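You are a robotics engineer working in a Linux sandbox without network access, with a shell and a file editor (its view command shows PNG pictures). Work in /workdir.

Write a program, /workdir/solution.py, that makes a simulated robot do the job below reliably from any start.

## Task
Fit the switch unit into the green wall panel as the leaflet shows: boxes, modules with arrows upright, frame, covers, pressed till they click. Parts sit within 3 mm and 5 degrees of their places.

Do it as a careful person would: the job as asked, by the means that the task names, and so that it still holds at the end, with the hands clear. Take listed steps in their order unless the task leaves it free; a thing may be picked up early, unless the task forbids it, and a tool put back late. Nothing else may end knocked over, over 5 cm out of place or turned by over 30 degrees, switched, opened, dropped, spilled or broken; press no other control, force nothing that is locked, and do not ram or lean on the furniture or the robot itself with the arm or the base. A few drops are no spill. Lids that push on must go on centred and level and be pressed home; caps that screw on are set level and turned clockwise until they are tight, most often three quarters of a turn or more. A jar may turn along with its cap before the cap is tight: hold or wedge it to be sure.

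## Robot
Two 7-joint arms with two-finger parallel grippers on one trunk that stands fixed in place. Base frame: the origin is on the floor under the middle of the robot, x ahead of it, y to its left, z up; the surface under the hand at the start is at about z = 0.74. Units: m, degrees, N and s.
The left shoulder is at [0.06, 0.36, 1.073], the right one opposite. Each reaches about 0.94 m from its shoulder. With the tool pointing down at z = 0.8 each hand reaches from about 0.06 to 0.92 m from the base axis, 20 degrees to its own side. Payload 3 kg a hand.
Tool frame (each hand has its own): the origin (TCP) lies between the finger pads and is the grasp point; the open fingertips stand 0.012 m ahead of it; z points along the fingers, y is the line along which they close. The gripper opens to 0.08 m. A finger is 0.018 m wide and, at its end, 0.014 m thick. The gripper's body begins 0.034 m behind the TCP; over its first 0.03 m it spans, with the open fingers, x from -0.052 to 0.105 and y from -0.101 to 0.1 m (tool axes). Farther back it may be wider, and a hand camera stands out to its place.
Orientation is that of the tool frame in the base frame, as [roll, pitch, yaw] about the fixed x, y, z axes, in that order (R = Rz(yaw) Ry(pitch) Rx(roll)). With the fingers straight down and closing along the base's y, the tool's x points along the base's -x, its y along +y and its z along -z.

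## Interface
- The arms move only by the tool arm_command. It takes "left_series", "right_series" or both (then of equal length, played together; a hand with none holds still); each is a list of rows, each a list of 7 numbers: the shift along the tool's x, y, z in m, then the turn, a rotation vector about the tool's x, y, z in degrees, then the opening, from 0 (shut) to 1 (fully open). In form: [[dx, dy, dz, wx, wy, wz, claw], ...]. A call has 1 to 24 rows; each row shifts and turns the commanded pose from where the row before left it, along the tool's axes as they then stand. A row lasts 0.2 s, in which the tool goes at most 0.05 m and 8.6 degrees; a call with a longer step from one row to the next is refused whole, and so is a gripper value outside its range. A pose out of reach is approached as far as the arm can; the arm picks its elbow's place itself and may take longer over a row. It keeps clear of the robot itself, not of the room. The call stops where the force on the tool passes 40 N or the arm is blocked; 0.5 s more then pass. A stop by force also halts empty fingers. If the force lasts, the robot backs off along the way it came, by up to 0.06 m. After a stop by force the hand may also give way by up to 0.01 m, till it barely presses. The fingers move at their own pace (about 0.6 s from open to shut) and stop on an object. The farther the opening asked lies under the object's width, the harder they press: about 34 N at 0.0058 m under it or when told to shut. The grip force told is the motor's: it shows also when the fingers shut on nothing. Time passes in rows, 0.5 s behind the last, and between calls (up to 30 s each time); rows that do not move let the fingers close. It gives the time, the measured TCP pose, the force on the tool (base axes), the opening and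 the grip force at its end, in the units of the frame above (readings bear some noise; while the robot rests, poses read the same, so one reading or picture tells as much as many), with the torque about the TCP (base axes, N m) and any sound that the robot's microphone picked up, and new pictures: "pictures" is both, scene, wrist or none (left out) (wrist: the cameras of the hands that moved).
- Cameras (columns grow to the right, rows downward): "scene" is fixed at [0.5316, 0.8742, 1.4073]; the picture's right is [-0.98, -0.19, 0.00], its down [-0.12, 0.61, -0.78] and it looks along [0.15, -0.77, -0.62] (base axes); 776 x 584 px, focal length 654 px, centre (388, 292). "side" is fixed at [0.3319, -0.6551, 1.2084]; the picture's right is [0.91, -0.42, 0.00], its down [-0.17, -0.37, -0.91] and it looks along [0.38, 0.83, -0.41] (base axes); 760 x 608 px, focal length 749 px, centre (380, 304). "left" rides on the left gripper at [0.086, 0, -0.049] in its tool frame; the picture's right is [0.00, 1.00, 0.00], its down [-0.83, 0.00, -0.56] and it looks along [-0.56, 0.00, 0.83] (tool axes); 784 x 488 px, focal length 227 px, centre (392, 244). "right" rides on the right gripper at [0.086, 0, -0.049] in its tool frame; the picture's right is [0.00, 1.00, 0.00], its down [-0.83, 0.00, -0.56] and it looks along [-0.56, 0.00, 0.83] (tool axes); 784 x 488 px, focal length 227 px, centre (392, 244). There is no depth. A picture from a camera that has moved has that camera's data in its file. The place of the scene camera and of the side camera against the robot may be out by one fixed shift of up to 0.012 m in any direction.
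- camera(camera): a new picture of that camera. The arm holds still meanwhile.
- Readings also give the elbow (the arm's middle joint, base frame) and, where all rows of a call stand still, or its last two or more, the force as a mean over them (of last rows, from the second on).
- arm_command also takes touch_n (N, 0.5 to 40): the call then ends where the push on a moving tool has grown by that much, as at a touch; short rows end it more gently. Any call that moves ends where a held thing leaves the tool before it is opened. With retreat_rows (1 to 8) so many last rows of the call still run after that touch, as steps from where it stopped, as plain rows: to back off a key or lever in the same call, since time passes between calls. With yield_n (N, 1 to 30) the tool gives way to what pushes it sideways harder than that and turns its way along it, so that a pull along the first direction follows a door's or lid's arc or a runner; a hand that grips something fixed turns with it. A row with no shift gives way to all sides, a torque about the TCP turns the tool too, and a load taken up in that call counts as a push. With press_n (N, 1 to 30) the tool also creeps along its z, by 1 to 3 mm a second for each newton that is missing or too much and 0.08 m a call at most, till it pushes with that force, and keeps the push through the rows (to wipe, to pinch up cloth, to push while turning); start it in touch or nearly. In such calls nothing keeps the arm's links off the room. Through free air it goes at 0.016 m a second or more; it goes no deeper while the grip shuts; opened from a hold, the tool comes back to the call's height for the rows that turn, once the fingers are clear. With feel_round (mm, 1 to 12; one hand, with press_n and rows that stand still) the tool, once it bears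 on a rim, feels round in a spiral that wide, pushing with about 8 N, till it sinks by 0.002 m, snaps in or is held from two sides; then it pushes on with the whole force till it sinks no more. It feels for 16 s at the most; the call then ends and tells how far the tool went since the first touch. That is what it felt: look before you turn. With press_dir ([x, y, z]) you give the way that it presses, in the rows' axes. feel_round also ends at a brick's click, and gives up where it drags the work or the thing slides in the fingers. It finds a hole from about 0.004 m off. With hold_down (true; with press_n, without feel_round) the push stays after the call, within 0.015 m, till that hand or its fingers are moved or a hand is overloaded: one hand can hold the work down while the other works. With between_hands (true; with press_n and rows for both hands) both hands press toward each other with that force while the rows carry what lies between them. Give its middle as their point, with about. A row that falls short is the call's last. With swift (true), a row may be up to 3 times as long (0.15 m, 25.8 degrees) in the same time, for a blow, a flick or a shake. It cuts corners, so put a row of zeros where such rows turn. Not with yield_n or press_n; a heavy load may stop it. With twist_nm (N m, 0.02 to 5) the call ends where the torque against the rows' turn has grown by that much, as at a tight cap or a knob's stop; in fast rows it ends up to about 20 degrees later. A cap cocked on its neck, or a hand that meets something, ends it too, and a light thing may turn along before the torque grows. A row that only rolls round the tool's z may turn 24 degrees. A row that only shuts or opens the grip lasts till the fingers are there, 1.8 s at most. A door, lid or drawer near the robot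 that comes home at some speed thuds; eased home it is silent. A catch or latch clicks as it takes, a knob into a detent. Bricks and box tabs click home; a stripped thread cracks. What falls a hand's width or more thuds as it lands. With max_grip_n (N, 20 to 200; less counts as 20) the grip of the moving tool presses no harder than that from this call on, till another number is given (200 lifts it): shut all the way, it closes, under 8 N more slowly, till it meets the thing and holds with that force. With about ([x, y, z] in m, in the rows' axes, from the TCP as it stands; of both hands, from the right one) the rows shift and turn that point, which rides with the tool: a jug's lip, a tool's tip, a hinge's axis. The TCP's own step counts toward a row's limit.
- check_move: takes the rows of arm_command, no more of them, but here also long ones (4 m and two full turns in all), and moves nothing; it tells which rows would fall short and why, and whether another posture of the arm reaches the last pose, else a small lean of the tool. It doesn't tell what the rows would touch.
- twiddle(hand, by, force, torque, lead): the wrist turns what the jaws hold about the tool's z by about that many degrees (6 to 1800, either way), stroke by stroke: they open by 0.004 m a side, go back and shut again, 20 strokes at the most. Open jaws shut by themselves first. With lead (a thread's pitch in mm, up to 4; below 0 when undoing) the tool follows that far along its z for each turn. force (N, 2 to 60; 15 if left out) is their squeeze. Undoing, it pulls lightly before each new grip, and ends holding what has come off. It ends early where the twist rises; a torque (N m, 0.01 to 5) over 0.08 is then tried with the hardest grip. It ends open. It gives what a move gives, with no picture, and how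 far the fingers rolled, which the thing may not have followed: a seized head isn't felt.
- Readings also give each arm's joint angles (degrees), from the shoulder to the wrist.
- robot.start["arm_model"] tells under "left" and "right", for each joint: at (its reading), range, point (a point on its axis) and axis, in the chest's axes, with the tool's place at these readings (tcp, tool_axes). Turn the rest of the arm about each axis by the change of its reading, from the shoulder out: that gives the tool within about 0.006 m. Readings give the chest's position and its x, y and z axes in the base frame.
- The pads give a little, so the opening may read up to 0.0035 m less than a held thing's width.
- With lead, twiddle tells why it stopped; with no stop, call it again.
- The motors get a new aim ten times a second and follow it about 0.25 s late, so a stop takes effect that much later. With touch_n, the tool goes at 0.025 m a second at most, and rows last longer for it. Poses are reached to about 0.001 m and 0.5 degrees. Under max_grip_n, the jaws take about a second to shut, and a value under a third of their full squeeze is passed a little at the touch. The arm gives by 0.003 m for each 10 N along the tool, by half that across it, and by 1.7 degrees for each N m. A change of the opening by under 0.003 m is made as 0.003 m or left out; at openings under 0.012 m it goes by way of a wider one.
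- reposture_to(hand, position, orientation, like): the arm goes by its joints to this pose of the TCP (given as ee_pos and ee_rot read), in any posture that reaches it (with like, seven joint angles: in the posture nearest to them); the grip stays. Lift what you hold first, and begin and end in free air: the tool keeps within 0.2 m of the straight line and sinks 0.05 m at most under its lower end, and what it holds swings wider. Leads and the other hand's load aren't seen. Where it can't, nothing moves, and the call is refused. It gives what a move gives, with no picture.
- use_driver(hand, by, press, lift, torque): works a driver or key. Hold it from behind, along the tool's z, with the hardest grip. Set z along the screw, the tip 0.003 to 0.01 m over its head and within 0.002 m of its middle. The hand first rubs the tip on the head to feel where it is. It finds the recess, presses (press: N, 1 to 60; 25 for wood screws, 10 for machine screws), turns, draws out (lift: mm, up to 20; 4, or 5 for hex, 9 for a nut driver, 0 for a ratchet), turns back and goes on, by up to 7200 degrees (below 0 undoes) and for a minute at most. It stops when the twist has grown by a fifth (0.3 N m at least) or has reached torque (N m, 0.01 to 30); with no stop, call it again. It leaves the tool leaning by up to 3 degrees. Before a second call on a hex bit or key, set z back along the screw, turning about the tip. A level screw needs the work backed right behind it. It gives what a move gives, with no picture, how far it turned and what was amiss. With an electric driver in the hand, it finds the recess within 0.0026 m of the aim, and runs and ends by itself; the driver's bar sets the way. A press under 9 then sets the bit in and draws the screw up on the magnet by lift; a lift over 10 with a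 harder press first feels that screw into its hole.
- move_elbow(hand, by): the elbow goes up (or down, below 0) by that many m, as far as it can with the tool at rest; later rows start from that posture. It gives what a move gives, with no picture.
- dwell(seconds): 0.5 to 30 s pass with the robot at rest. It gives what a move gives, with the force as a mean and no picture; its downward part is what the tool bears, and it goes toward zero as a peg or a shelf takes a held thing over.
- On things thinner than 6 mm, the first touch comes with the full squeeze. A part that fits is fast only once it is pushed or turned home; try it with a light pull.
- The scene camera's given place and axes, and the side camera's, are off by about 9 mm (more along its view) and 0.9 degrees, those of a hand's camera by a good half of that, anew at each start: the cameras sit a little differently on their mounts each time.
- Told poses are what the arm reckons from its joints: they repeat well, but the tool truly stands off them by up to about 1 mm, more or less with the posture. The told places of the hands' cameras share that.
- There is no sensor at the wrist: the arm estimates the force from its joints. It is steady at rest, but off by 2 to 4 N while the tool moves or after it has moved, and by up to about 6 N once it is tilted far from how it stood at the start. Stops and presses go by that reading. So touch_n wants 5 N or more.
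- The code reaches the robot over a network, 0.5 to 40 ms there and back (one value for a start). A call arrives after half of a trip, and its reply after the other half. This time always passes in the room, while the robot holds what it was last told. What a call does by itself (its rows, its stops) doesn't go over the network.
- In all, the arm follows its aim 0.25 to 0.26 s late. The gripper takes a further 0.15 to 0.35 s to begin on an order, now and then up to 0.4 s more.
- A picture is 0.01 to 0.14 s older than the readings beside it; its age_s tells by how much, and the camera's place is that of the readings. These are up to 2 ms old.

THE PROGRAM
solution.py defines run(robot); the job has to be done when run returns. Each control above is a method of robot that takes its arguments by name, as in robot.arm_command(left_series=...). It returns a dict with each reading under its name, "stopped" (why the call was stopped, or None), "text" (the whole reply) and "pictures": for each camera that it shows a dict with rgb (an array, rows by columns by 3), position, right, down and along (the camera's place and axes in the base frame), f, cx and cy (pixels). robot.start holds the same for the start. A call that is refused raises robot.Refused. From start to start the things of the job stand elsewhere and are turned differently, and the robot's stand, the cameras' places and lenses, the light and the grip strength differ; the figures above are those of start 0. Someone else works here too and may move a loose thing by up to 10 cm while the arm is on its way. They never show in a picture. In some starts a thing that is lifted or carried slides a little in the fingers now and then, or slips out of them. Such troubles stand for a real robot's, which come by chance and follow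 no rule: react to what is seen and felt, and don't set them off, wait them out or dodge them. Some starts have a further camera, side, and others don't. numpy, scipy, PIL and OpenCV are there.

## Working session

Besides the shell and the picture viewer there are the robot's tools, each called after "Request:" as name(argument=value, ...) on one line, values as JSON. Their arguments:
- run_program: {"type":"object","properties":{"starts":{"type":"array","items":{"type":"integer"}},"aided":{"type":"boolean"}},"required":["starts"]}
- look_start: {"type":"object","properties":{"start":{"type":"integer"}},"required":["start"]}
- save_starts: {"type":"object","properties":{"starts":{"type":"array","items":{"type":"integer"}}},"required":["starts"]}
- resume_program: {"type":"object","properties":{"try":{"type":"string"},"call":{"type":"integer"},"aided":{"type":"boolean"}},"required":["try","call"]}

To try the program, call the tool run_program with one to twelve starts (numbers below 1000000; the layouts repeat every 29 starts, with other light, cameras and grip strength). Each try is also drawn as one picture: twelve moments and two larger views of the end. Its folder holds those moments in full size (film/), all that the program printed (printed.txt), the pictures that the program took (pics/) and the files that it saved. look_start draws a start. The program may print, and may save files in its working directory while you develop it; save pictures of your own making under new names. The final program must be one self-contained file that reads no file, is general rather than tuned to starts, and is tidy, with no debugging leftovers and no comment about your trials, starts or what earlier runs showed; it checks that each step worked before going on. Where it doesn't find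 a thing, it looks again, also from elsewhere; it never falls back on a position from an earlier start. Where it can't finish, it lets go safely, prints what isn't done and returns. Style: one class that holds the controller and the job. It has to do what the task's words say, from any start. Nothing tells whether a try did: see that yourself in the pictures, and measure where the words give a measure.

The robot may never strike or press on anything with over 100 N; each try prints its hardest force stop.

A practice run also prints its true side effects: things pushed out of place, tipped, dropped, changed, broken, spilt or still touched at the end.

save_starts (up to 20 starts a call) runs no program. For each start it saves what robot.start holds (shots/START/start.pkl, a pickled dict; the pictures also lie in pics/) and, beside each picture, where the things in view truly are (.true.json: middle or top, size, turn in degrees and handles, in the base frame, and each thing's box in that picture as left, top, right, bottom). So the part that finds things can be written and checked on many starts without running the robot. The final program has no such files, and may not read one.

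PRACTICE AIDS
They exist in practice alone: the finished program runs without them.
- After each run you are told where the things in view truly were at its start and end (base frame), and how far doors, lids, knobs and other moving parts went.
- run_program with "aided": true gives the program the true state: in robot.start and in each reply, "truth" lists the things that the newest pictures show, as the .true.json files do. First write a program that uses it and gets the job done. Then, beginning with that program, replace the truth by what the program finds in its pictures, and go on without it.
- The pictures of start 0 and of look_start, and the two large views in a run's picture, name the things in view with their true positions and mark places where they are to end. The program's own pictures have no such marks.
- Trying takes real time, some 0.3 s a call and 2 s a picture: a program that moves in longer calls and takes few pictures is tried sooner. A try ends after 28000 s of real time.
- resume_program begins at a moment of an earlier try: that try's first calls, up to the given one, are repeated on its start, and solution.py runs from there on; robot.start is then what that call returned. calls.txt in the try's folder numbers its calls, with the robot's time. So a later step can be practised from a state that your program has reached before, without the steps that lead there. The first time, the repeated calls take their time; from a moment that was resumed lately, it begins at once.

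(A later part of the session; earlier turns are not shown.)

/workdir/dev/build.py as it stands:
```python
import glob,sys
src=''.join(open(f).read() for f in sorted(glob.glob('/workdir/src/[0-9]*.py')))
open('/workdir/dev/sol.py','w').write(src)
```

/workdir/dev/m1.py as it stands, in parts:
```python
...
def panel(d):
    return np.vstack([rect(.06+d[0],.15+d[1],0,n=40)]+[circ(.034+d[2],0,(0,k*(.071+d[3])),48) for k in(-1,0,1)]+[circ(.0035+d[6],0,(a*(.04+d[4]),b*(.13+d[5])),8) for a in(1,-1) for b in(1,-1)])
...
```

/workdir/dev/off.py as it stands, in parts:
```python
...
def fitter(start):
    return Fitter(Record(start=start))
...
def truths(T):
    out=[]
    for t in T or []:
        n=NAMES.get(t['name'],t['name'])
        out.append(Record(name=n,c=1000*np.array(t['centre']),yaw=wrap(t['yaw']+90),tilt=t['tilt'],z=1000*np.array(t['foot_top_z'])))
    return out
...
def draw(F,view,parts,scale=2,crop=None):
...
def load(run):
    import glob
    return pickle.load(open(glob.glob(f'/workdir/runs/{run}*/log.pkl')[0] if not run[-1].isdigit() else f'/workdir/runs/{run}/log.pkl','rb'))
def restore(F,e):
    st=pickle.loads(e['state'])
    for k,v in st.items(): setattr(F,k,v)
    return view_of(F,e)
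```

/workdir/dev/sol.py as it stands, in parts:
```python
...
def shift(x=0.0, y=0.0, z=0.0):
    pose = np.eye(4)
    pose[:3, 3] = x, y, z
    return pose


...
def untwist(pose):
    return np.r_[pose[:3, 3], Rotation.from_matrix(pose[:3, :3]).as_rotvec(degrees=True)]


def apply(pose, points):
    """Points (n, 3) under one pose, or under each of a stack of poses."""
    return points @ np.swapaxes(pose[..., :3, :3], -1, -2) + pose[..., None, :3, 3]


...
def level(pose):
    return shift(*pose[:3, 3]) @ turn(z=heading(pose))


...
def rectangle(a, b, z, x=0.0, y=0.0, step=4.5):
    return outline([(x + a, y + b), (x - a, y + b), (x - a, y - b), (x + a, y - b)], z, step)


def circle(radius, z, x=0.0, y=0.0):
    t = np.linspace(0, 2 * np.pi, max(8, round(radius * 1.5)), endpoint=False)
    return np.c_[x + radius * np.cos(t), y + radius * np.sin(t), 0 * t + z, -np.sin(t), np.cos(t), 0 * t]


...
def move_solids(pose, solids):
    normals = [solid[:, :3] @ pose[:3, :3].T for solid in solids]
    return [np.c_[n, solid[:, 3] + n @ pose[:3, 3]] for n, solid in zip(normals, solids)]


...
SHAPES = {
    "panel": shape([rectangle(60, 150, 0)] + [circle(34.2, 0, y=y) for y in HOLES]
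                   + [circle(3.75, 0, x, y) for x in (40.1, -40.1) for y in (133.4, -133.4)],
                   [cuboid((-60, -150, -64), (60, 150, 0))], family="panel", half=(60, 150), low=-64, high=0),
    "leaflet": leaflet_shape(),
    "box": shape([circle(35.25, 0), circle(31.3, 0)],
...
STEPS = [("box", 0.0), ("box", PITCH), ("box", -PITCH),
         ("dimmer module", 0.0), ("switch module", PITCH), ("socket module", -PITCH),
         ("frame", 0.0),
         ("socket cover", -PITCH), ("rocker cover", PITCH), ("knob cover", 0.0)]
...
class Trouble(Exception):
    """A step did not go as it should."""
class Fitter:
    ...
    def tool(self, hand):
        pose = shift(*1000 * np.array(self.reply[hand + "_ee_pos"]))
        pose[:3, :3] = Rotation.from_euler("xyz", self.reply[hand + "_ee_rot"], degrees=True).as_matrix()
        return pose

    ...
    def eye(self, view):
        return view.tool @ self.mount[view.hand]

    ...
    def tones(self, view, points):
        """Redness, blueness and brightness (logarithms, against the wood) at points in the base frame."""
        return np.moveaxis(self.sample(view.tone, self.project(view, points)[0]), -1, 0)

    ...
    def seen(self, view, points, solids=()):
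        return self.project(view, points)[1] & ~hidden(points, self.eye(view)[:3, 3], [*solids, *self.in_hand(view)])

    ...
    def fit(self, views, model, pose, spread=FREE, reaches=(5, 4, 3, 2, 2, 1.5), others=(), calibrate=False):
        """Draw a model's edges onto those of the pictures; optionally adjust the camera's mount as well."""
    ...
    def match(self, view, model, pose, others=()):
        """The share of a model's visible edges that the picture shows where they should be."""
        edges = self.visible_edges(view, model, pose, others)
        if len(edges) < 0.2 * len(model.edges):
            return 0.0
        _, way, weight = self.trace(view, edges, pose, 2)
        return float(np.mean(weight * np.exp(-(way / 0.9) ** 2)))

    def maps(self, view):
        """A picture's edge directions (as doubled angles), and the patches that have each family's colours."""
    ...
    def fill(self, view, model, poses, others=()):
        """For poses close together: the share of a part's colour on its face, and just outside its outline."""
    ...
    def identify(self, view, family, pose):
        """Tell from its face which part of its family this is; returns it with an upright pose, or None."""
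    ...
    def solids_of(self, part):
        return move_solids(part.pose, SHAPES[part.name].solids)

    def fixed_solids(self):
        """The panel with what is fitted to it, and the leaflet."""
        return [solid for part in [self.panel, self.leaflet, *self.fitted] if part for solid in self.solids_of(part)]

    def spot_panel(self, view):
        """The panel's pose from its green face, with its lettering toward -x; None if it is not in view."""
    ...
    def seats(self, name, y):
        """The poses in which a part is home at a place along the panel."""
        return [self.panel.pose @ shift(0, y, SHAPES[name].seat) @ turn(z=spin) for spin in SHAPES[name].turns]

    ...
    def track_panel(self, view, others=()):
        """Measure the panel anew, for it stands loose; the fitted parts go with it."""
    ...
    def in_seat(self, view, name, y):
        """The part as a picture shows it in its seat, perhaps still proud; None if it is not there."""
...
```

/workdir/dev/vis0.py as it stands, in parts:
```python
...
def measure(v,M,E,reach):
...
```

```bash
cd /workdir; cat > dev/ed.py <<'E'
def sub(f,a,b):
    f='/workdir/src/'+f
    import glob; f=glob.glob(f+'*')[0]
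    s=open(f).read(); assert s.count(a)==1,(f,s.count(a),a); open(f,'w').write(s.replace(a,b))
E
cd dev; python3 - <<'E'
from ed import sub
sub('4','pose = self.fit(views, model, pose, reaches=(6, 5, 4, 3, 2, 2, 1.5, 1.5), calibrate=True)','pose = self.fit(views, model, pose, (30, 30, 30, 0.02, 0.02, 30), (6, 5, 4, 3, 2, 2, 1.5, 1.5), calibrate=True)')
sub('6','''        model, pose, spread = self.unit(), level(self.panel.pose), (5, 5, 2, 0.5, 0.5, 3)
        pose = self.fit([view], model, pose, spread, (7, 5, 4, 3, 2, 1.5), others)
        if self.match(view, model, pose, others) < 0.5:
            pose = self.spot_panel(view)
            pose = pose if pose is None else self.fit([view], model, level(pose), spread, others=others)
            if pose is None or self.match(view, model, pose, others) < 0.45:
                raise Trouble("the panel is not where it was")
''','''        def measure(guess, reaches):
            pose = self.fit([view], unit, level(guess), (5, 5, 1, 0.2, 0.2, 3), reaches, others)
            return self.match(view, face, pose, others), pose

        unit = self.unit()
        face = Record(edges=unit.edges[unit.edges[:, 2] == 0], solids=unit.solids)
        results = [measure(self.panel.pose, reaches) for reaches in ((3, 2, 2, 1.5), (9, 7, 5, 4, 3, 2, 1.5))]
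        if max(quality for quality, _ in results) < 0.6 and (guess := self.spot_panel(view)) is not None:
            results.append(measure(guess, (5, 4, 3, 2, 1.5)))
        quality, pose = max(results, key=lambda item: item[0])
        if quality < 0.45:
            raise Trouble("the panel is not where it was")
''')
sub('6','''        parts = [(inv(self.panel.pose) @ part.pose, SHAPES[part.name]) for part in [self.panel, *self.fitted]]
''','''        parts = [(np.eye(4), SHAPES["panel"])] + [(inv(self.panel.pose) @ part.pose, SHAPES[part.name]) for part in self.fitted]
''')
E
cat > t14.py <<'E'
from off import *
import sys
for run in sys.argv[1:]:
  L=load(run); st=pickle.load(open('../shots/%s/start.pkl'%run.split('start')[1],'rb')); F=fitter(st)
  for e in L:
    if e['tag'] not in('release','press','') or e['call']>240: continue
    v=restore(F,e); F.hand=e['hand']
    n=len(F.fitted)
    out=[]
    for k in (n,n+1):
        if k>=10: continue
        name,y=STEPS[k]; m=SHAPES[name]
        if k==n+1:
            if e['call']==240: continue
            F.fitted.append(Record(name=STEPS[n][0],pose=F.seats(*STEPS[n])[0]))
        try: p=F.in_seat(v,name,y)
        except Trouble as t: out.append(str(t)); continue
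        pose=p.pose if p else F.seats(name,y)[0]
        oth=F.fixed_solids()
        s='%s %s m%.2f fill %.2f'%(name,p and p.offset.round(1),F.match(v,m,pose,oth),F.fill(v,m,pose[None],oth)[0][0])
        if m.family=='cover':
            a,b=(apply(pose,rectangle(h,h,z)[:,:3]) for h,z in((25.5,0),(32,-5)))
            s+=' light %.2f'%(np.median(F.tones(v,a)[2])-np.median(F.tones(v,b)[2]))
        out.append(s)
    u=F.unit(); print(e['call'],e['tag'],'pm%.2f'%F.match(v,Record(edges=u.edges[u.edges[:,2]==0],solids=u.solids),F.panel.pose),' || '.join(out))
E
time python3 t14.py 010_start2
```

```text
32 release pm0.81 box [-0.4 -0.4  0.3 -0.1  0.1  0. ] m0.96 fill 0.98 || box None m0.06 fill 0.00
40 press pm0.89 box [-0.  -0.3 -0.9 -0.  -0.   0. ] m0.93 fill 0.98 || box None m0.15 fill 0.00
52 release pm0.84 box [ 0.1  0.1  0.6  0.  -0.2 -0. ] m0.95 fill 0.96 || box None m0.28 fill 0.00
60 press pm0.81 box [ 0.2 -0.2 -0.7  0.1 -0.2 -0. ] m0.96 fill 0.97 || box None m0.25 fill 0.00
72 release pm0.85 box [-0.4 -0.5  0.6  0.2 -0.1  0. ] m0.97 fill 0.98 || dimmer module None m0.16 fill 0.00
80 press pm0.86 box [-0.  -0.6 -0.8  0.3 -0.1 -0. ] m0.96 fill 0.98 || dimmer module None m0.20 fill 0.00
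104 release pm0.86 dimmer module [ 0.   0.1 -0.8 -0.2 -0.1  0.2] m0.84 fill 0.96 || switch module None m0.13 fill 0.00
126 release pm0.88 switch module [ 0.7  0.2 -1.  -0.4  0.1 -0.4] m0.90 fill 0.93 || socket module None m0.09 fill 0.00
146 release pm0.88 socket module [ 0.1  0.7 -1.  -0.1  0.1 -0.1] m0.83 fill 0.83 || frame None m0.19 fill 0.37
158  pm0.97 frame None m0.16 fill 0.56 || socket cover None m0.36 fill 0.27 light -0.06
171 release pm0.72 frame [ 0.7 -0.7 -0.1 -0.1 -0.1  0.1] m0.85 fill 1.00 || socket cover [ 0.3  0.3 -2.7 -0.6 -3.2  1.1] m0.54 fill 0.24 light -0.88
193 release pm0.74 socket cover [ 0.  -0.1  1.9  0.1  0.4 -0. ] m0.82 fill 1.00 light 0.60 || rocker cover None m0.18 fill 1.00 light -0.02
202 press pm0.80 socket cover [-0.2  0.1  0.5  0.2  0.5 -0.1] m0.81 fill 0.99 light 0.53 || rocker cover None m0.19 fill 1.00 light -0.03
238 release pm0.00 the panel is not where it was || the panel is not where it was
240  pm0.94 rocker cover [-0.5 -0.5 -0.4  0.3  1.1 -0.3] m0.71 fill 1.00 light -0.77
real	0m5.463s
user	0m5.209s
sys	0m0.228s
```

```bash
cd /workdir/dev; python3 - <<'E'
from ed import sub
sub('6','''        best = (0.45, None)
        for seat, z in product(self.seats(name, y)[:1], (0, 1.5, 4, 8, 14)):
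            pose = self.fit([view], model, seat @ shift(z=z), (2, 2, 2, 2, 2, 2), others=others)
            best = max(best, (self.match(view, model, pose, others) - 0.005 * z, pose), key=lambda item: item[0])
        if best[1] is None:
            return None
        part = Record(name=name, pose=best[1], offset=untwist(inv(self.seats(name, y)[0]) @ best[1]))
        centred = norm(part.offset[:2]) < 2.2 and norm(part.offset[3:]) < 4
        return part if centred and part.offset[2] < min(model.entry - 3, 20) else None
''','''        seat, best = self.seats(name, y)[0], (0.45, None)
        for z in (0, 1.5, 4, 8, 14):
            pose = self.fit([view], model, seat @ shift(z=z), (2, 2, 2, 2, 2, 2), others=others)
            best = max(best, (self.match(view, model, pose, others) - 0.005 * z, pose), key=lambda item: item[0])
        pose = best[1]
        if pose is None or self.fill(view, model, pose[None], others)[0][0] < 0.65:
            return None
        if model.family == "cover":
            rim, frame = (self.tones(view, apply(pose, rectangle(half, half, z)[:, :3]))[2] for half, z in ((25.5, 0), (32, -5)))
            if np.median(rim) < np.median(frame) + 0.15:
                return None
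        offset = untwist(inv(seat) @ pose)
        centred = norm(offset[:2]) < 2.5 and norm(offset[3:5]) < 6 and abs(offset[5]) < 4
        return Record(name=name, pose=pose, offset=offset) if centred and offset[2] < min(model.entry - 3, 20) else None
''')
sub('6','''        model, others = SHAPES[name], self.fixed_solids()
        self.track_panel(view, move_solids(self.seats(name, y)[0], model.solids))
''','''        model = SHAPES[name]
        self.track_panel(view, move_solids(self.seats(name, y)[0], model.solids))
        others = self.fixed_solids()
''')
E
cat > t11.py <<'E'
from off import *
L=load('010_start2')
st=pickle.load(open('../shots/2/start.pkl','rb'))
F=fitter(st)
ims=[]
for e in L:
    if e['call'] in (204,):
        v=restore(F,e); F.hand=e['hand']
        p=[p for p in F.loose if p.name=='rocker cover'][0]; print(p.pose[:3,3],[ (t.name,t.c,t.tilt,t.z,t.yaw) for t in truths(e['truth']) if t.name==p.name])
        ims.append(draw(F,v,[p],4,(280,130,500,330)))
        pose=F.fit([v],SHAPES[p.name],p.pose,(8,8,4,5,5,8),(14,10,7,5,3,2)); print(pose[:3,3]); s=F.identify(v,'cover',pose); print(s)
        ims.append(draw(F,v,[Record(name=p.name,pose=pose)],4,(280,130,500,330)))
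cv2.imwrite('/tmp/a.png',np.hstack(ims[:2]))
E
python3 t11.py
```

```text
[772.18 321.39 767.05] [('rocker cover', array([772., 322., 761.]), 0, array([752., 769.]), -26.0)]
[772.26 322.2  764.53]
namespace(name='rocker cover', pose=array([[  0.9 ,   0.43,   0.01, 772.31],
       [ -0.43,   0.9 ,   0.  , 322.26],
       [ -0.01,  -0.  ,   1.  , 764.6 ],
       [  0.  ,   0.  ,   0.  ,   1.  ]]), score=np.float64(0.13809497713377233))
```

View /tmp/a.png

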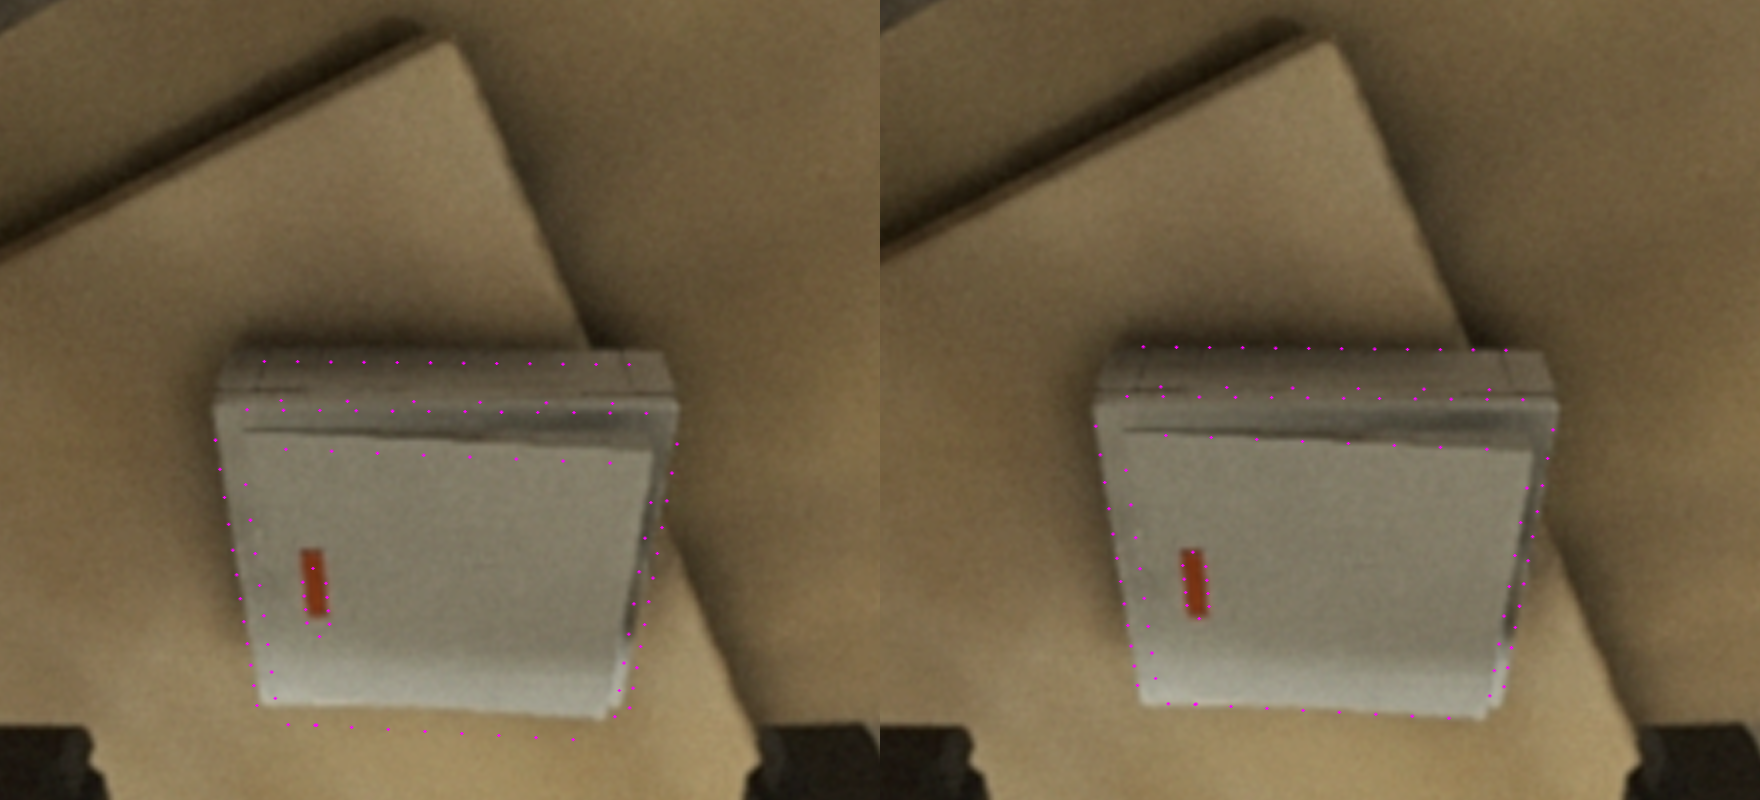

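```bash
cd /workdir/dev; cat > t11.py <<'E'
from off import *
L=load('010_start2')
st=pickle.load(open('../shots/2/start.pkl','rb'))
F=fitter(st)
ims=[]
for e in L:
    v=restore(F,e); F.hand=e['hand']
    if e['call'] in (204,211,22,173,281):
        print(e['call'],F.wood[F.hand])
        p=min(F.loose,key=lambda p:norm(p.pose[:3,3]-v.tool[:3,3]))
        for h,z in((10,3),(22,3),(40,-12),(70,-12)):
            t=F.tones(v,apply(p.pose,rectangle(h,h,z)[:,:3])); print(p.name,h,np.percentile(t,[10,50,90],axis=1).T.round(2).tolist())
        if e['call']==204:
            m=F.maps(v)['cover'][...,0]; t=v.tone
            im=(np.exp(v.image)-40).clip(0,255).astype(np.uint8)[...,::-1]
            g=lambda a:cv2.cvtColor((a*255).clip(0,255).astype(np.uint8),cv2.COLOR_GRAY2BGR)
            cv2.imwrite('/tmp/a.png',np.vstack([np.hstack([im,g(m)]),np.hstack([g(t[...,0]*2+.5),g(t[...,1]+.5)])]))
E
python3 t11.py
```

```text
22 [ 0.17 -0.33  4.78]
box 10 [[0.89, 1.06, 1.19], [-1.43, -1.0, -0.29], [-2.57, -1.77, -1.42]]
box 22 [[0.56, 0.75, 0.94], [-1.67, -1.42, -0.39], [-1.45, -1.13, -0.84]]
box 40 [[-0.01, 0.11, 0.88], [-1.38, -0.07, 0.02], [-1.28, -0.39, 0.03]]
box 70 [[-0.11, 0.02, 0.25], [-0.3, -0.03, 0.14], [-1.28, -0.26, 0.1]]
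204 [ 0.14 -0.32  4.7 ]
rocker cover 10 [[-0.11, -0.09, -0.09], [0.14, 0.14, 0.17], [0.11, 0.13, 0.23]]
rocker cover 22 [[-0.12, -0.1, -0.01], [0.01, 0.14, 0.19], [0.1, 0.17, 0.32]]
rocker cover 40 [[-0.02, 0.02, 0.04], [-0.07, -0.02, 0.02], [-0.29, -0.11, 0.22]]
rocker cover 70 [[-0.04, 0.01, 0.04], [-0.06, -0.03, 0.06], [-1.17, -0.03, 0.25]]
211 [ 0.15 -0.32  4.77]
rocker cover 10 [[-0.17, -0.15, -0.13], [0.21, 0.25, 0.28], [0.27, 0.59, 0.68]]
rocker cover 22 [[-0.16, -0.14, -0.1], [0.17, 0.24, 0.25], [0.11, 0.48, 0.6]]
rocker cover 40 [[-0.15, 0.0, 0.03], [-0.05, -0.0, 0.24], [-0.26, 0.0, 0.53]]
rocker cover 70 [[-0.07, 0.01, 0.03], [-0.06, -0.02, 0.13], [-1.17, -0.06, 0.15]]
281 [ 0.24 -0.39  4.72]
knob cover 10 [[-0.1, -0.08, -0.04], [0.15, 0.16, 0.17], [-0.13, -0.03, 0.02]]
knob cover 22 [[-0.13, -0.11, -0.02], [0.13, 0.16, 0.23], [-0.24, -0.05, 0.36]]
knob cover 40 [[-0.07, -0.0, 0.04], [-0.08, 0.01, 0.16], [-0.35, -0.05, 0.26]]
knob cover 70 [[-0.02, 0.01, 0.03], [-0.05, 0.0, 0.04], [-0.29, 0.1, 0.35]]
```

View /tmp/a.png

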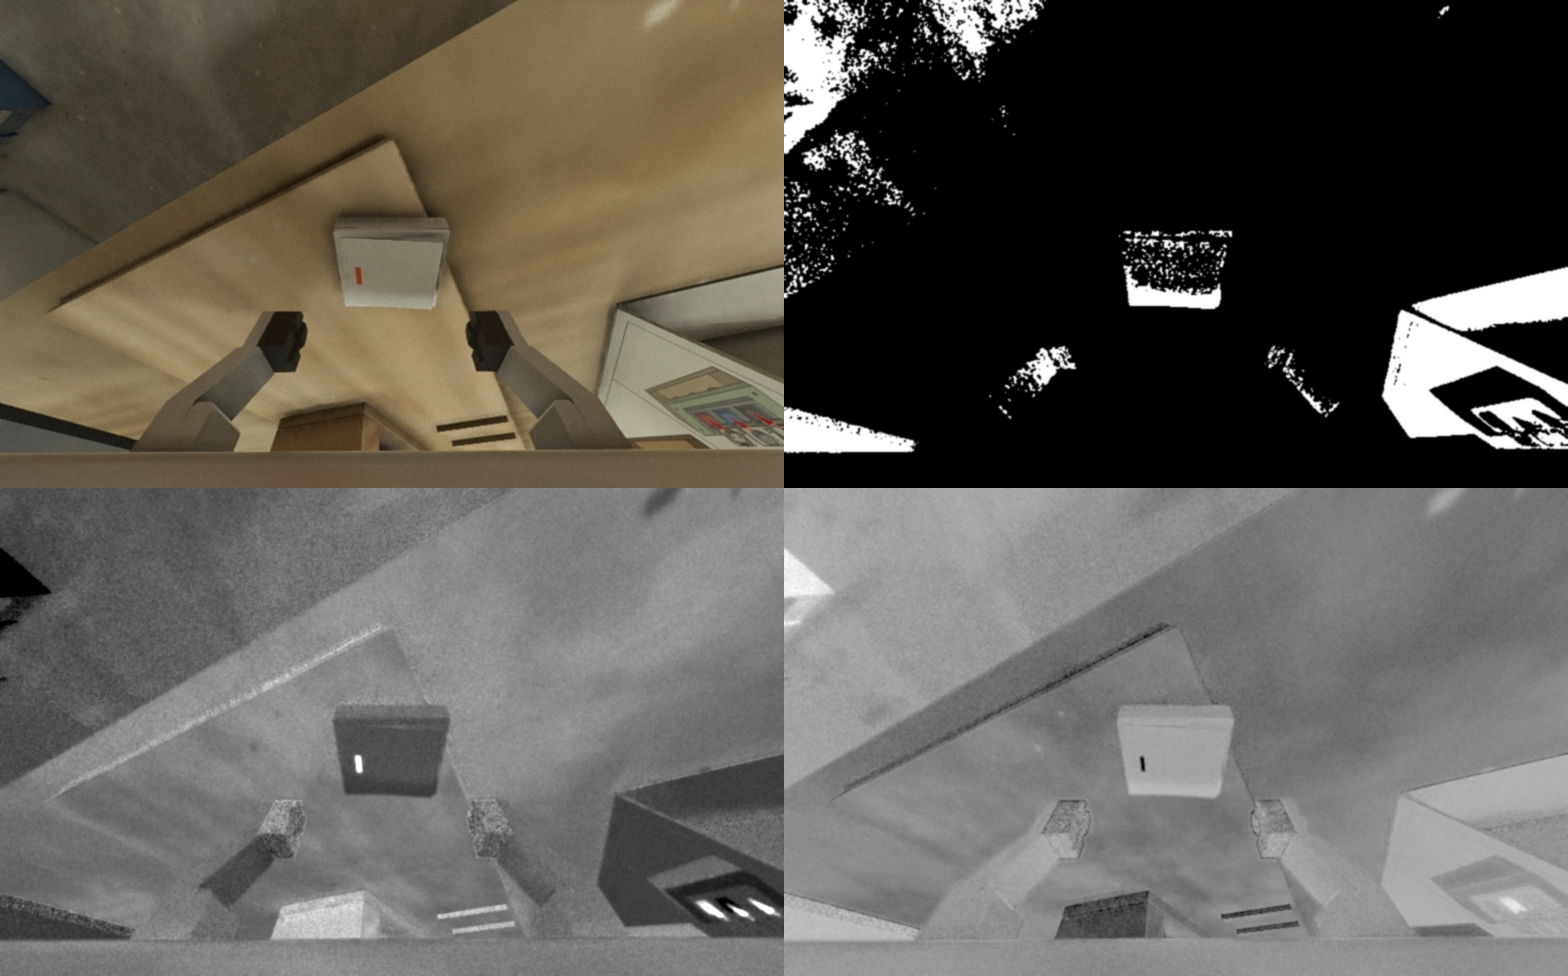

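```bash
cd /workdir/dev; cat > t15.py <<'E'
from off import *
import sys,collections
D=collections.defaultdict(list)
for run in ['009_start3','009_start5','009_start9','009_start18','010_start2','004_start1','006_start1','008_start1']:
  try: L=load(run)
  except Exception as x: print(run,x); continue
  st=pickle.load(open('../shots/%s/start.pkl'%run.split('start')[1],'rb')); F=fitter(st)
  for e in L:
    if 'state' not in e or e['call']>235: continue
    v=restore(F,e)
    if F.panel is None: continue
    allp=[F.panel,*F.fitted,*F.loose]
    held=move_solids(v.tool@inv(F.held.grasp),SHAPES[F.held.name].solids) if F.held else []
    for p in allp:
        fam=SHAPES[p.name].family
        pts={'panel':rectangle(56,140,0),'frame':rectangle(34,105,0),'cover':rectangle(25.5,25.5,0),'module':rectangle(25,25,0),'box':circle(33.3,0)}[fam][:,:3]
        pts=apply(p.pose,pts)
        if norm(F.eye(v)[:3,3]-p.pose[:3,3])>330 or F.match(v,SHAPES[p.name],p.pose,held)<0.5: continue
        ok=F.seen(v,pts,[s for q in allp for s in F.solids_of(q)]+held)
        if ok.sum()>5: D[fam].append(F.tones(v,pts[ok]).T)
    t=v.tone[::16,::16].reshape(-1,3)
im=np.full((900,900,3),255,np.uint8)
for fam,c in dict(panel=(0,160,0),frame=(0,0,0),cover=(255,0,0),module=(0,0,255)).items():
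    a=np.vstack(D[fam]); a=a[np.random.permutation(len(a))[:2500]]
    for r,b,l in a: cv2.circle(im,(int(600+r*1000),int(700-b*1000)),1,c,-1)
for k in range(-6,8):
    cv2.line(im,(600+k*100,0),(600+k*100,900),(200,200,200)); cv2.line(im,(0,700-k*100),(900,700-k*100),(200,200,200))
cv2.circle(im,(600,700),6,(0,128,255),-1)
cv2.imwrite('/tmp/a.png',im)
E
python3 t15.py
```

```text
(no output)
```

View /tmp/a.png

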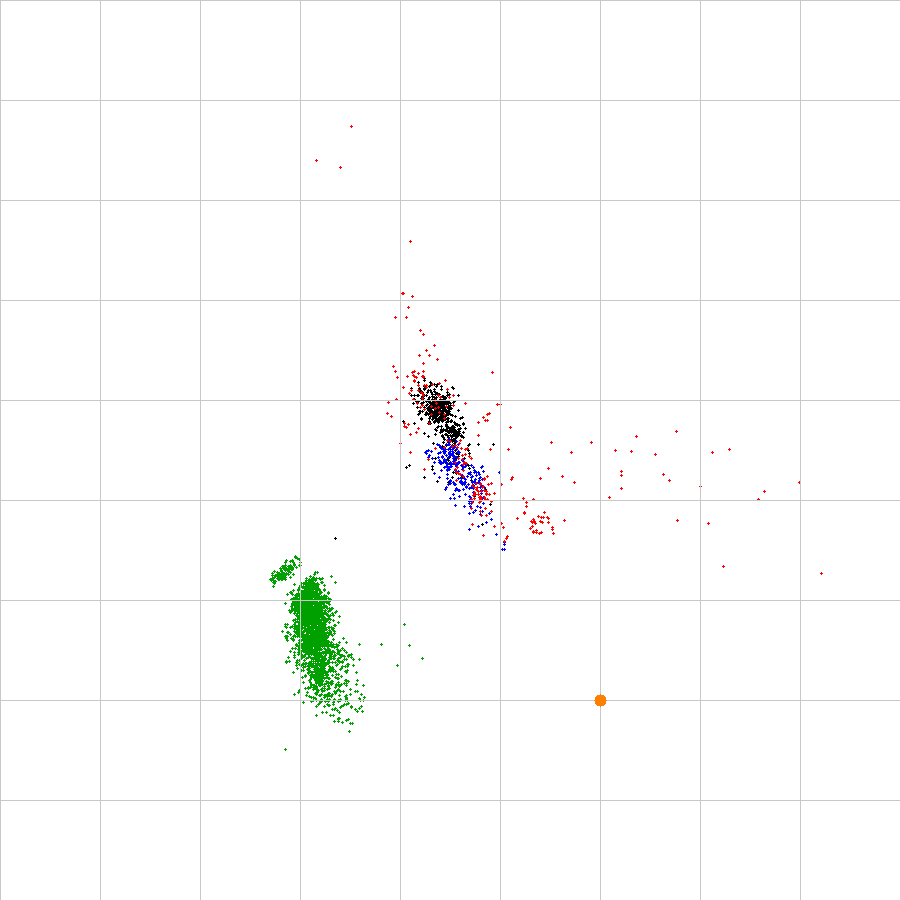

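```bash
cd /workdir/dev; cat t6.py; python3 - <<'E'
from ed import sub
sub('3','plain = (red < -0.06) & (blue > 0.15) & ~green & ~azure','plain = (red < -0.03) & (blue > 0.09) & (blue - red > 0.17) & ~green & ~azure')
E
```

```text
from off import *
for s in (2,3,5,9,18):
    L=load(f'009_start{s}'); F=fitter(L[0]['read']); restore(F,L[-1])
    for h in HANDS:
        V=[view_of(F,e) for e in L if e['hand']==h][1:6]; t0=time.time(); F.leaflet=None; F.find_leaflet(V); l=F.leaflet
        print(s,h,l and (l.pose[:3,3],heading(l.pose).round(1),F.score(V[0],SHAPES['leaflet'],l.pose).round(2)),round(time.time()-t0,1))
    for e in L:
        if e['tag']=='survey':
            v=view_of(F,e); t0=time.time(); P=F.detect(v,['box','module','cover','frame']); T=truths(e['truth'])
            out=[]
            for p in P:
                c=middle(p); t=min(T,key=lambda t:norm(t.c-c)); dy=wrap(heading(p.pose)-t.yaw); dy=min(abs(wrap(dy-k)) for k in SHAPES[p.name].turns) if p.name!='box' else 0
                ok=t.name==p.name and norm(c-t.c)<4 and dy<4
                out.append(f'{p.name[:8]} {p.score:.2f}'+('' if ok else f' BAD({t.name} {norm(c-t.c):.0f}mm {dy:.0f}deg)'))
            miss=[t.name for t in T if t.name in SHAPES and t.name not in('panel','leaflet') and (t.c[1]-F.panel.pose[1,3])*SIDE[e['hand']]>50 and not any(norm(middle(p)-t.c)<30 for p in P)]
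            print('    ',e['hand'],'%.0fs'%(time.time()-t0),out,'MISS' if miss else '',miss or '')
L=load('009_start26'); F=fitter(L[0]['read'])
for e in L[:7]:
    v=view_of(F,e); p=F.spot_panel(v); print(None if p is None else (untwist(p),round(F.match(v,SHAPES['panel'],p),2)))
```

```bash
cd /workdir/dev; sed -i '/^L=load(.009_start26/,$d' t6.py; time python3 t6.py 2>&1 | sed "s/'//g" | cut -c1-230; python3 build.py
```

```text
2 left (array([970.38,  -9.88, 741.95]), np.float64(-1.1), np.float64(0.74)) 2.4
2 right (array([969.5 , -10.05, 739.6 ]), np.float64(-1.1), np.float64(0.69)) 2.1
     right 12s [dimmer m 0.78, switch m 0.84, socket m 0.77, knob cov 0.74 BAD(knob cover 6mm 1deg), frame 0.83]  
     right 13s [dimmer m 0.86, knob cov 0.79, frame 0.88] MISS [switch module, socket module]
     left 14s [box 0.94, box 0.94, box 0.94, switch m 0.44 BAD(socket cover 8mm 1deg), switch m 0.41 BAD(socket cover 134mm 85deg), socket c 0.63 BAD(socket cover 5mm 1deg), rocker c 0.70, knob cov 0.54 BAD(socket cover 154mm 7deg
     left 14s [box 0.97, box 0.96, box 0.66, socket c 0.70, rocker c 0.70, frame 0.81]  
3 left (array([1014.46,  -18.3 ,  740.29]), np.float64(-2.3), np.float64(0.65)) 2.2
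3 right (array([1006.54,  -19.24,  742.49]), np.float64(-4.9), np.float64(0.69)) 2.4
     right 15s [dimmer m 0.65, socket m 0.71, switch m 0.50, knob cov 0.66, frame 0.73, frame 0.73]  
     right 11s [dimmer m 0.70, knob cov 0.70, frame 0.76] MISS [switch module, socket module]
     left 9s [box 0.96, box 0.99, box 0.98, switch m 0.42 BAD(socket cover 14mm 73deg), socket c 0.70, rocker c 0.67 BAD(rocker cover 4mm 2deg), knob cov 0.46 BAD(rocker cover 235mm 40deg), knob cov 0.61 BAD(socket cover 253mm 7de
     left 9s [box 0.97, box 0.94, box 0.79 BAD(box 6mm 0deg), rocker c 0.76, socket c 0.68, knob cov 0.41 BAD(socket cover 99mm 2deg), frame 0.90]  
5 left (array([ 855.76, -179.36,  740.2 ]), np.float64(1.1), np.float64(0.61)) 1.6
5 right (array([ 842.54, -182.83,  740.27]), np.float64(2.6), np.float64(0.56)) 1.7
     right 9s [socket m 0.73, dimmer m 0.56, switch m 0.61, knob cov 0.59]  
     right 8s [dimmer m 0.61, switch m 0.70, knob cov 0.50 BAD(switch module 10mm 4deg), knob cov 0.65] MISS [socket module]
     left 8s [box 0.97, box 0.97, box 0.98, socket c 0.58, rocker c 0.74, knob cov 0.50 BAD(rocker cover 181mm 20deg), frame 0.41 BAD(frame 12mm 6deg), frame 0.81]  
     left 7s [box 0.96, box 0.98, rocker c 0.75, socket c 0.70] MISS [box]
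9 left (array([1019.03,  -24.14,  741.56]), np.float64(3.3), np.float64(0.77)) 1.7
9 right (array([1026.99,  -26.48,  739.89]), np.float64(1.6), np.float64(0.83)) 1.5
     right 7s [dimmer m 0.76, socket m 0.83, switch m 0.76, knob cov 0.70, knob cov 0.46 BAD(knob cover 172mm 37deg), knob cov 0.71 BAD(knob cover 169mm 38deg), frame 0.84 BAD(frame 4mm 0deg), frame 0.84 BAD(frame 4mm 0deg)]  
     right 8s [dimmer m 0.82, switch m 0.83, knob cov 0.73, knob cov 0.62 BAD(switch module 9mm 0deg), frame 0.89] MISS [socket module]
     left 9s [box 0.97, box 0.98, box 0.98, switch m 0.41 BAD(socket cover 7mm 171deg), socket c 0.70, rocker c 0.72, knob cov 0.41 BAD(socket cover 159mm 4deg), knob cov 0.50 BAD(rocker cover 225mm 5deg), knob cov 0.43 BAD(rocker
     left 9s [box 0.98, box 0.96, box 0.95, socket c 0.70, rocker c 0.78, frame 0.86]  
18 left (array([974.58, -41.54, 740.57]), np.float64(11.6), np.float64(0.56)) 1.8
18 right (array([973.69, -44.53, 743.15]), np.float64(11.9), np.float64(0.72)) 1.8
     right 8s [dimmer m 0.65 BAD(dimmer module 4mm 0deg), socket m 0.77, switch m 0.67, knob cov 0.66, knob cov 0.41 BAD(dimmer module 162mm 12deg), frame 0.81, frame 0.81]  
     right 10s [dimmer m 0.62, knob cov 0.77, knob cov 0.41 BAD(knob cover 203mm 8deg), frame 0.86] MISS [switch module, socket module]
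     left 10s [box 0.97, box 0.99, box 0.98, switch m 0.44 BAD(socket cover 8mm 85deg), socket c 0.70, rocker c 0.76, knob cov 0.57 BAD(rocker cover 210mm 39deg), frame 0.82, frame 0.82]  
     left 10s [box 0.97, box 0.95 BAD(box 8mm 0deg), socket c 0.71, rocker c 0.72, knob cov 0.42 BAD(box 118mm 0deg), frame 0.82] MISS [box]
real	3m42.058s
user	3m40.772s
sys	0m1.992s
```

Request:
run_program(starts=[2,7,12,26], aided=true)

```text
start 2: the program ran to its end; ended at 474 s after 255 calls; force stops 0; side effects: none; picture: runs/011_start2/film.png
truly, at the start (base frame, m): grey triple frame middle [0.75, 0.0, 0.764], turned -90.0 degrees; orange cavity box middle [0.575, 0.217, 0.775], turned -90.0 degrees; orange cavity box middle [0.575, 0.32, 0.775], turned -90.0 degrees; orange cavity box middle [0.68, 0.217, 0.775], turned -90.0 degrees; black switch module middle [0.478, -0.218, 0.76], turned -30.0 degrees; rocker cover middle [0.772, 0.322, 0.761], turned -116.0 degrees; blue dimmer module middle [0.769, -0.233, 0.772], turned 165.0 degrees; knob cover middle [0.718, -0.322, 0.764], turned -180.0 degrees; red socket module middle [0.575, -0.217, 0.772], turned -90.0 degrees; socket cover middle [0.765, 0.17, 0.761], turned -90.0 degrees; green wall panel middle [0.6, 0.0, 0.784], turned -90.0 degrees; switch kit board middle [0.66, 0.0, 0.75], turned -90.0 degrees
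truly, at the end (base frame, m): grey triple frame middle [0.6, -0.001, 0.824], turned -90.0 degrees; orange cavity box middle [0.6, -0.072, 0.794], turned -120.0 degrees; orange cavity box middle [0.6, -0.001, 0.794], turned -122.0 degrees; orange cavity box middle [0.6, 0.07, 0.794], turned -95.0 degrees; black switch module middle [0.6, 0.07, 0.811], turned -90.0 degrees; rocker cover middle [0.6, 0.07, 0.83], turned -90.0 degrees; blue dimmer module middle [0.6, -0.001, 0.811], turned -90.0 degrees; knob cover middle [0.6, -0.001, 0.834], turned 180.0 degrees; red socket module middle [0.6, -0.072, 0.811], turned -90.0 degrees; socket cover middle [0.6, -0.072, 0.831], turned -90.0 degrees
Trying again: the rocker cover does not go into its seat.

start 7: the program ran to its end; ended at 541 s after 282 calls; force stops 0; side effects: none; picture: runs/011_start7/film.png
truly, at the start (base frame, m): grey triple frame middle [0.8, 0.05, 0.764], turned -90.0 degrees; orange cavity box middle [0.625, 0.267, 0.775], turned -90.0 degrees; orange cavity box middle [0.625, 0.37, 0.775], turned -90.0 degrees; orange cavity box middle [0.73, 0.267, 0.775], turned -90.0 degrees; black switch module middle [0.541, -0.289, 0.76], turned -5.0 degrees; rocker cover middle [0.793, 0.368, 0.761], turned -180.0 degrees; blue dimmer module middle [0.769, -0.179, 0.772], turned 128.0 degrees; knob cover middle [0.749, -0.297, 0.764], turned 44.0 degrees; red socket module middle [0.527, -0.083, 0.76], turned 118.0 degrees; socket cover middle [0.844, 0.222, 0.761], turned 119.0 degrees; green wall panel middle [0.65, 0.05, 0.784], turned -90.0 degrees; switch kit board middle [0.71, 0.05, 0.75], turned -90.0 degrees
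truly, at the end (base frame, m): grey triple frame middle [0.65, 0.049, 0.824], turned -90.0 degrees; orange cavity box middle [0.65, -0.021, 0.794], turned -122.0 degrees; orange cavity box middle [0.65, 0.05, 0.794], turned -124.0 degrees; orange cavity box middle [0.65, 0.121, 0.794], turned -115.0 degrees; black switch module middle [0.65, 0.121, 0.811], turned -90.0 degrees; rocker cover middle [0.65, 0.121, 0.83], turned -90.0 degrees; blue dimmer module middle [0.65, 0.05, 0.811], turned -90.0 degrees; knob cover middle [0.65, 0.05, 0.834], turned 90.0 degrees; red socket module middle [0.65, -0.021, 0.811], turned -90.0 degrees; socket cover middle [0.65, -0.021, 0.831], turned 90.0 degrees
Trying again: the left hand fell short of its goal.
Trying again: the left hand fell short of its goal.

start 12: the program ran to its end; ended at 416 s after 225 calls; force stops 0; side effects: none; picture: runs/011_start12/film.png
truly, at the start (base frame, m): grey triple frame middle [0.75, 0.15, 0.764], turned -90.0 degrees; orange cavity box middle [0.575, 0.367, 0.775], turned -90.0 degrees; orange cavity box middle [0.679, 0.475, 0.775], turned 36.0 degrees; orange cavity box middle [0.68, 0.367, 0.775], turned -90.0 degrees; black switch module middle [0.552, -0.191, 0.772], turned -52.0 degrees; rocker cover middle [0.791, 0.466, 0.761], turned -10.0 degrees; blue dimmer module middle [0.64, -0.081, 0.772], turned -161.0 degrees; knob cover middle [0.752, -0.209, 0.764], turned -179.0 degrees; red socket module middle [0.506, -0.08, 0.768], turned -33.0 degrees; socket cover middle [0.765, 0.32, 0.761], turned -90.0 degrees; green wall panel middle [0.6, 0.15, 0.784], turned -90.0 degrees; switch kit board middle [0.66, 0.15, 0.75], turned -90.0 degrees
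truly, at the end (base frame, m): grey triple frame middle [0.602, 0.15, 0.824], turned -90.0 degrees; orange cavity box middle [0.601, 0.221, 0.794], turned -97.0 degrees; orange cavity box middle [0.601, 0.15, 0.794], turned 6.0 degrees; orange cavity box middle [0.602, 0.079, 0.794], turned -121.0 degrees; black switch module middle [0.601, 0.221, 0.811], turned -90.0 degrees; rocker cover middle [0.601, 0.221, 0.83], turned -90.0 degrees; blue dimmer module middle [0.601, 0.15, 0.811], turned -89.0 degrees; knob cover middle [0.601, 0.15, 0.834], turned 180.0 degrees; red socket module middle [0.602, 0.079, 0.811], turned -90.0 degrees; socket cover middle [0.602, 0.079, 0.831], turned -90.0 degrees

start 26: the program ran to its end; ended at 417 s after 227 calls; force stops 1, the hardest at 40 N; side effects: none; picture: runs/011_start26/film.png
truly, at the start (base frame, m): grey triple frame middle [0.75, 0.05, 0.764], turned -90.0 degrees; orange cavity box middle [0.575, 0.267, 0.775], turned -90.0 degrees; orange cavity box middle [0.575, 0.37, 0.775], turned -90.0 degrees; orange cavity box middle [0.68, 0.267, 0.775], turned -90.0 degrees; black switch module middle [0.477, -0.278, 0.76], turned -95.0 degrees; rocker cover middle [0.774, 0.352, 0.761], turned 162.0 degrees; blue dimmer module middle [0.73, -0.161, 0.772], turned 2.0 degrees; knob cover middle [0.762, -0.285, 0.764], turned 41.0 degrees; red socket module middle [0.527, -0.175, 0.772], turned -98.0 degrees; socket cover middle [0.778, 0.259, 0.761], turned -160.0 degrees; green wall panel middle [0.6, 0.05, 0.784], turned -90.0 degrees; switch kit board middle [0.66, 0.05, 0.75], turned -90.0 degrees
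truly, at the end (base frame, m): grey triple frame middle [0.601, 0.049, 0.824], turned -90.0 degrees; orange cavity box middle [0.601, -0.022, 0.794], turned -118.0 degrees; orange cavity box middle [0.601, 0.049, 0.794], turned -123.0 degrees; orange cavity box middle [0.601, 0.12, 0.794], turned -117.0 degrees; black switch module middle [0.601, 0.12, 0.811], turned -90.0 degrees; rocker cover middle [0.601, 0.12, 0.83], turned -90.0 degrees; blue dimmer module middle [0.601, 0.049, 0.811], turned -90.0 degrees; knob cover middle [0.601, 0.049, 0.834], turned 91.0 degrees; red socket module middle [0.601, -0.022, 0.811], turned -90.0 degrees; socket cover middle [0.601, -0.022, 0.831], turned 90.0 degrees
truly, parts that move: white mailer left front ear turns from 90 (shut) to 0 (open) degrees: -0 at the start, -0 to -0 on the way, -0 at the end; white mailer front wall turns from 90 (shut) to 0 (open) degrees: 0 at the start, 0 to 0 on the way, 0 at the end; white mailer right front ear turns from 90 (shut) to 0 (open) degrees: -0 at the start, -0 to -0 on the way, -0 at the end
```

```bash
cd /workdir/dev; cat > t11.py <<'E'
from off import *
L=load('011_start12')
ims=[]
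F=[e for e in L if e['tag']=='fetch']; P=[e for e in L if e['tag']=='press']
for e in (F[0],F[-1],P[2],P[-1]):
    im=np.asarray(e['pic']['rgb'])[...,::-1][90:350,230:560]; ims.append(cv2.resize(im,None,fx=2.6,fy=2.6,interpolation=cv2.INTER_CUBIC))
cv2.imwrite('/tmp/a.png',np.vstack([np.hstack(ims[:2]),np.hstack(ims[2:4])]))
E
python3 t11.py; cd ../runs; grep -n -B22 -A3 "Trying again" 011_start2/trace.txt | cut -c1-170 | grep -v "call "; grep -n -B4 -A3 "Trying again" 011_start7/trace.txt | cut -c1-200;  grep -n -B5 -A5 "40 N\|passed" 011_start26/trace.txt | cut -c1-170
```

```text
114-[183 351s]   seat socket cover ('-0.05 0.31 0.89 0.19 0.60 -0.39', 0.82)
115-[183 351s] PLAN rocker cover 71.0 left (0, 0) lean 0 cost 1 gape 70 
116-[185 358s]  confirm True rocker cover 0.86 772.10 322.03 764.25 yaw -25.5 tilt 0.3
117-[187 360s]    feel miss 0.3 0.30 -0.04 -0.05 F [ 0.9 -1.6 -0.9]
118-[189 363s]  fetched op 54.199999999999996
119-[190 366s]    held m0.63 in tool -0.66 0.19 2.29 | on panel 0.47 70.18 43.60 0.48 -2.35 -0.15 | panel m0.51 600.40 -1.11 817.21 -0.16 0.00 0.25
120-[191 368s]    held m0.61 in tool -0.71 0.21 2.80 | on panel 1.65 66.16 37.27 -0.29 1.14 -0.15 | panel m0.32 599.12 4.10 811.06 -0.05 -0.06 0.29
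121-[192 370s]    held m0.63 in tool -0.89 0.25 2.90 | on panel 0.29 71.13 31.73 -0.39 0.53 0.09 | panel m0.33 598.83 3.84 811.13 0.02 -0.04 0.31
123-[194 373s]    feel miss 11.8 -0.09 -0.25 11.83 F [-0.6  0.  -1.4]
124-[195 374s]    held m0.62 in tool -0.58 0.23 2.77 | on panel -0.69 71.52 44.06 -0.33 0.52 -0.42 | panel m0.29 598.96 3.56 810.70 0.05 -0.02 0.34
125-[196 377s]    held m0.60 in tool -0.85 0.22 2.82 | on panel 0.33 70.96 31.61 -0.26 -0.35 0.01 | panel m0.33 598.59 3.88 810.95 0.01 0.02 0.34
127-[198 379s]    feel miss 12.1 0.51 -0.72 12.08 F [-1.  -0.9 -0.7]
128-[199 380s]    held m0.64 in tool -0.46 0.26 2.57 | on panel -0.73 71.38 43.86 0.31 0.45 0.13 | panel m0.31 598.98 3.64 811.17 -0.08 -0.01 0.20
129-[200 383s]    held m0.68 in tool -0.71 0.22 2.71 | on panel 0.69 71.15 31.70 -0.18 -0.22 0.14 | panel m0.35 598.81 4.07 811.31 -0.02 -0.02 0.26
131-[202 385s]    feel miss 11.6 0.18 -0.14 11.56 F [-0.2 -0.4  0.5]
132-[203 386s]    held m0.67 in tool -0.48 0.21 2.61 | on panel -0.96 71.47 44.24 0.24 0.36 -0.04 | panel m0.31 599.02 3.59 810.93 0.01 -0.07 0.23
133-[204 389s]    held m0.69 in tool -0.59 0.25 2.61 | on panel 0.55 70.76 31.38 -0.29 0.45 -0.15 | panel m0.32 598.84 3.70 811.51 -0.01 -0.07 0.24
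135-[206 391s]    feel miss 11.2 0.15 -0.02 11.19 F [-0.7 -0.1 -1. ]
136:Trying again: the rocker cover does not go into its seat.
138-[209 397s]    feel miss 6.2 1.45 -0.30 5.99 F [0.4 0.  0.6]
139-[213 403s]   seat rocker cover None
93-[155 307s]    feel miss 1.4 0.15 0.51 1.27 F [0.3 0.5 1.3]
94-[157 310s]  fetched op 13.2
95-[158 312s]    held m0.80 in tool -0.93 35.56 7.86 | on panel -2.87 0.05 38.08 -0.23 0.07 0.48 | panel m0.48 651.73 50.34 816.67 0.13 0.01 -0.41
96-[159 314s]    held m0.79 in tool -0.94 35.57 7.88 | on panel 3.46 -23.61 49.89 -0.22 0.15 -0.56 | panel m0.37 648.78 74.15 794.98 0.25 -0.07 0.02
97:Trying again: the left hand fell short of its goal.
98-      call 162 t 319.3 | stopped in row 5 (left hand): the force on the tool changed by as much as was asked; the commanded pose now li []
99-[162 319s]    feel miss 107.4 0.50 -0.30 107.40 F [1.1 1.2 2.2]
100-[167 330s]   seat frame None
--
138-[219 430s]    feel miss 0.9 -0.02 0.05 -0.91 F [-0.6  0.4  1.1]
139-[221 433s]  fetched op 54.300000000000004
140-[222 437s]    held m0.60 in tool -0.55 0.40 2.37 | on panel 1.06 71.67 44.74 0.29 -2.15 0.10 | panel m0.62 650.82 51.05 816.78 0.01 0.13 0.11
141-[223 439s]    held m0.64 in tool -1.04 0.25 3.07 | on panel -1.66 55.53 49.07 0.15 0.90 -0.31 | panel m0.29 652.05 65.93 798.59 0.14 0.08 0.13
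142:Trying again: the left hand fell short of its goal.
143-      call 226 t 445.7 | stopped in row 6 (left hand): the force on the tool changed by as much as was asked; the commanded pose now li []
144-[226 446s]    feel miss 104.1 1.00 0.10 104.10 F [-0.8  1.3  1.2]
145-[230 451s]   seat rocker cover None
8-[23 117s]  confirm True box 1.04 575.03 370.21 798.94 yaw 2.5 tilt 0.1
9-[25 120s]    feel miss 0.7 -0.10 0.09 0.66 F [-1.4 -1.8 -0.6]
10-[27 123s]  fetched op 66.8
11-[28 126s]    held m0.81 in tool -0.23 0.08 -10.54 | on panel 0.81 -0.92 61.79 0.02 -0.26 -29.72 | panel m0.87 600.32 50.27 816.45 0.12 0.06 -0.08
12-[29 128s]    held m0.83 in tool -0.27 0.08 -10.52 | on panel 0.21 -0.00 52.08 0.05 -0.18 -30.18 | panel m0.82 600.12 50.03 816.44 0.04 -0.02 -0.12
13:      call 31 t 130.3 | stopped in row 6 (left hand): the force on the tool passed its limit at 40 N (the readings are from after the  []
14-[31 130s]    feel miss 1.2 0.54 0.77 0.73 F [-2.2 -2.2 -0.5]
15-[33 133s]   seat box ('0.17 -0.06 0.53 0.01 -0.04 -0.00', 0.97)
16-      call 36 t 137.2 | stopped in row 3 (left hand): the force on the tool changed by as much as was asked; the commanded pose now li []
17-[36 137s]    feel miss 13.2 0.29 -0.62 13.20 F [-1.7  0.6  3. ]
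18-      call 40 t 140.1 |  ['heard: snap']
```

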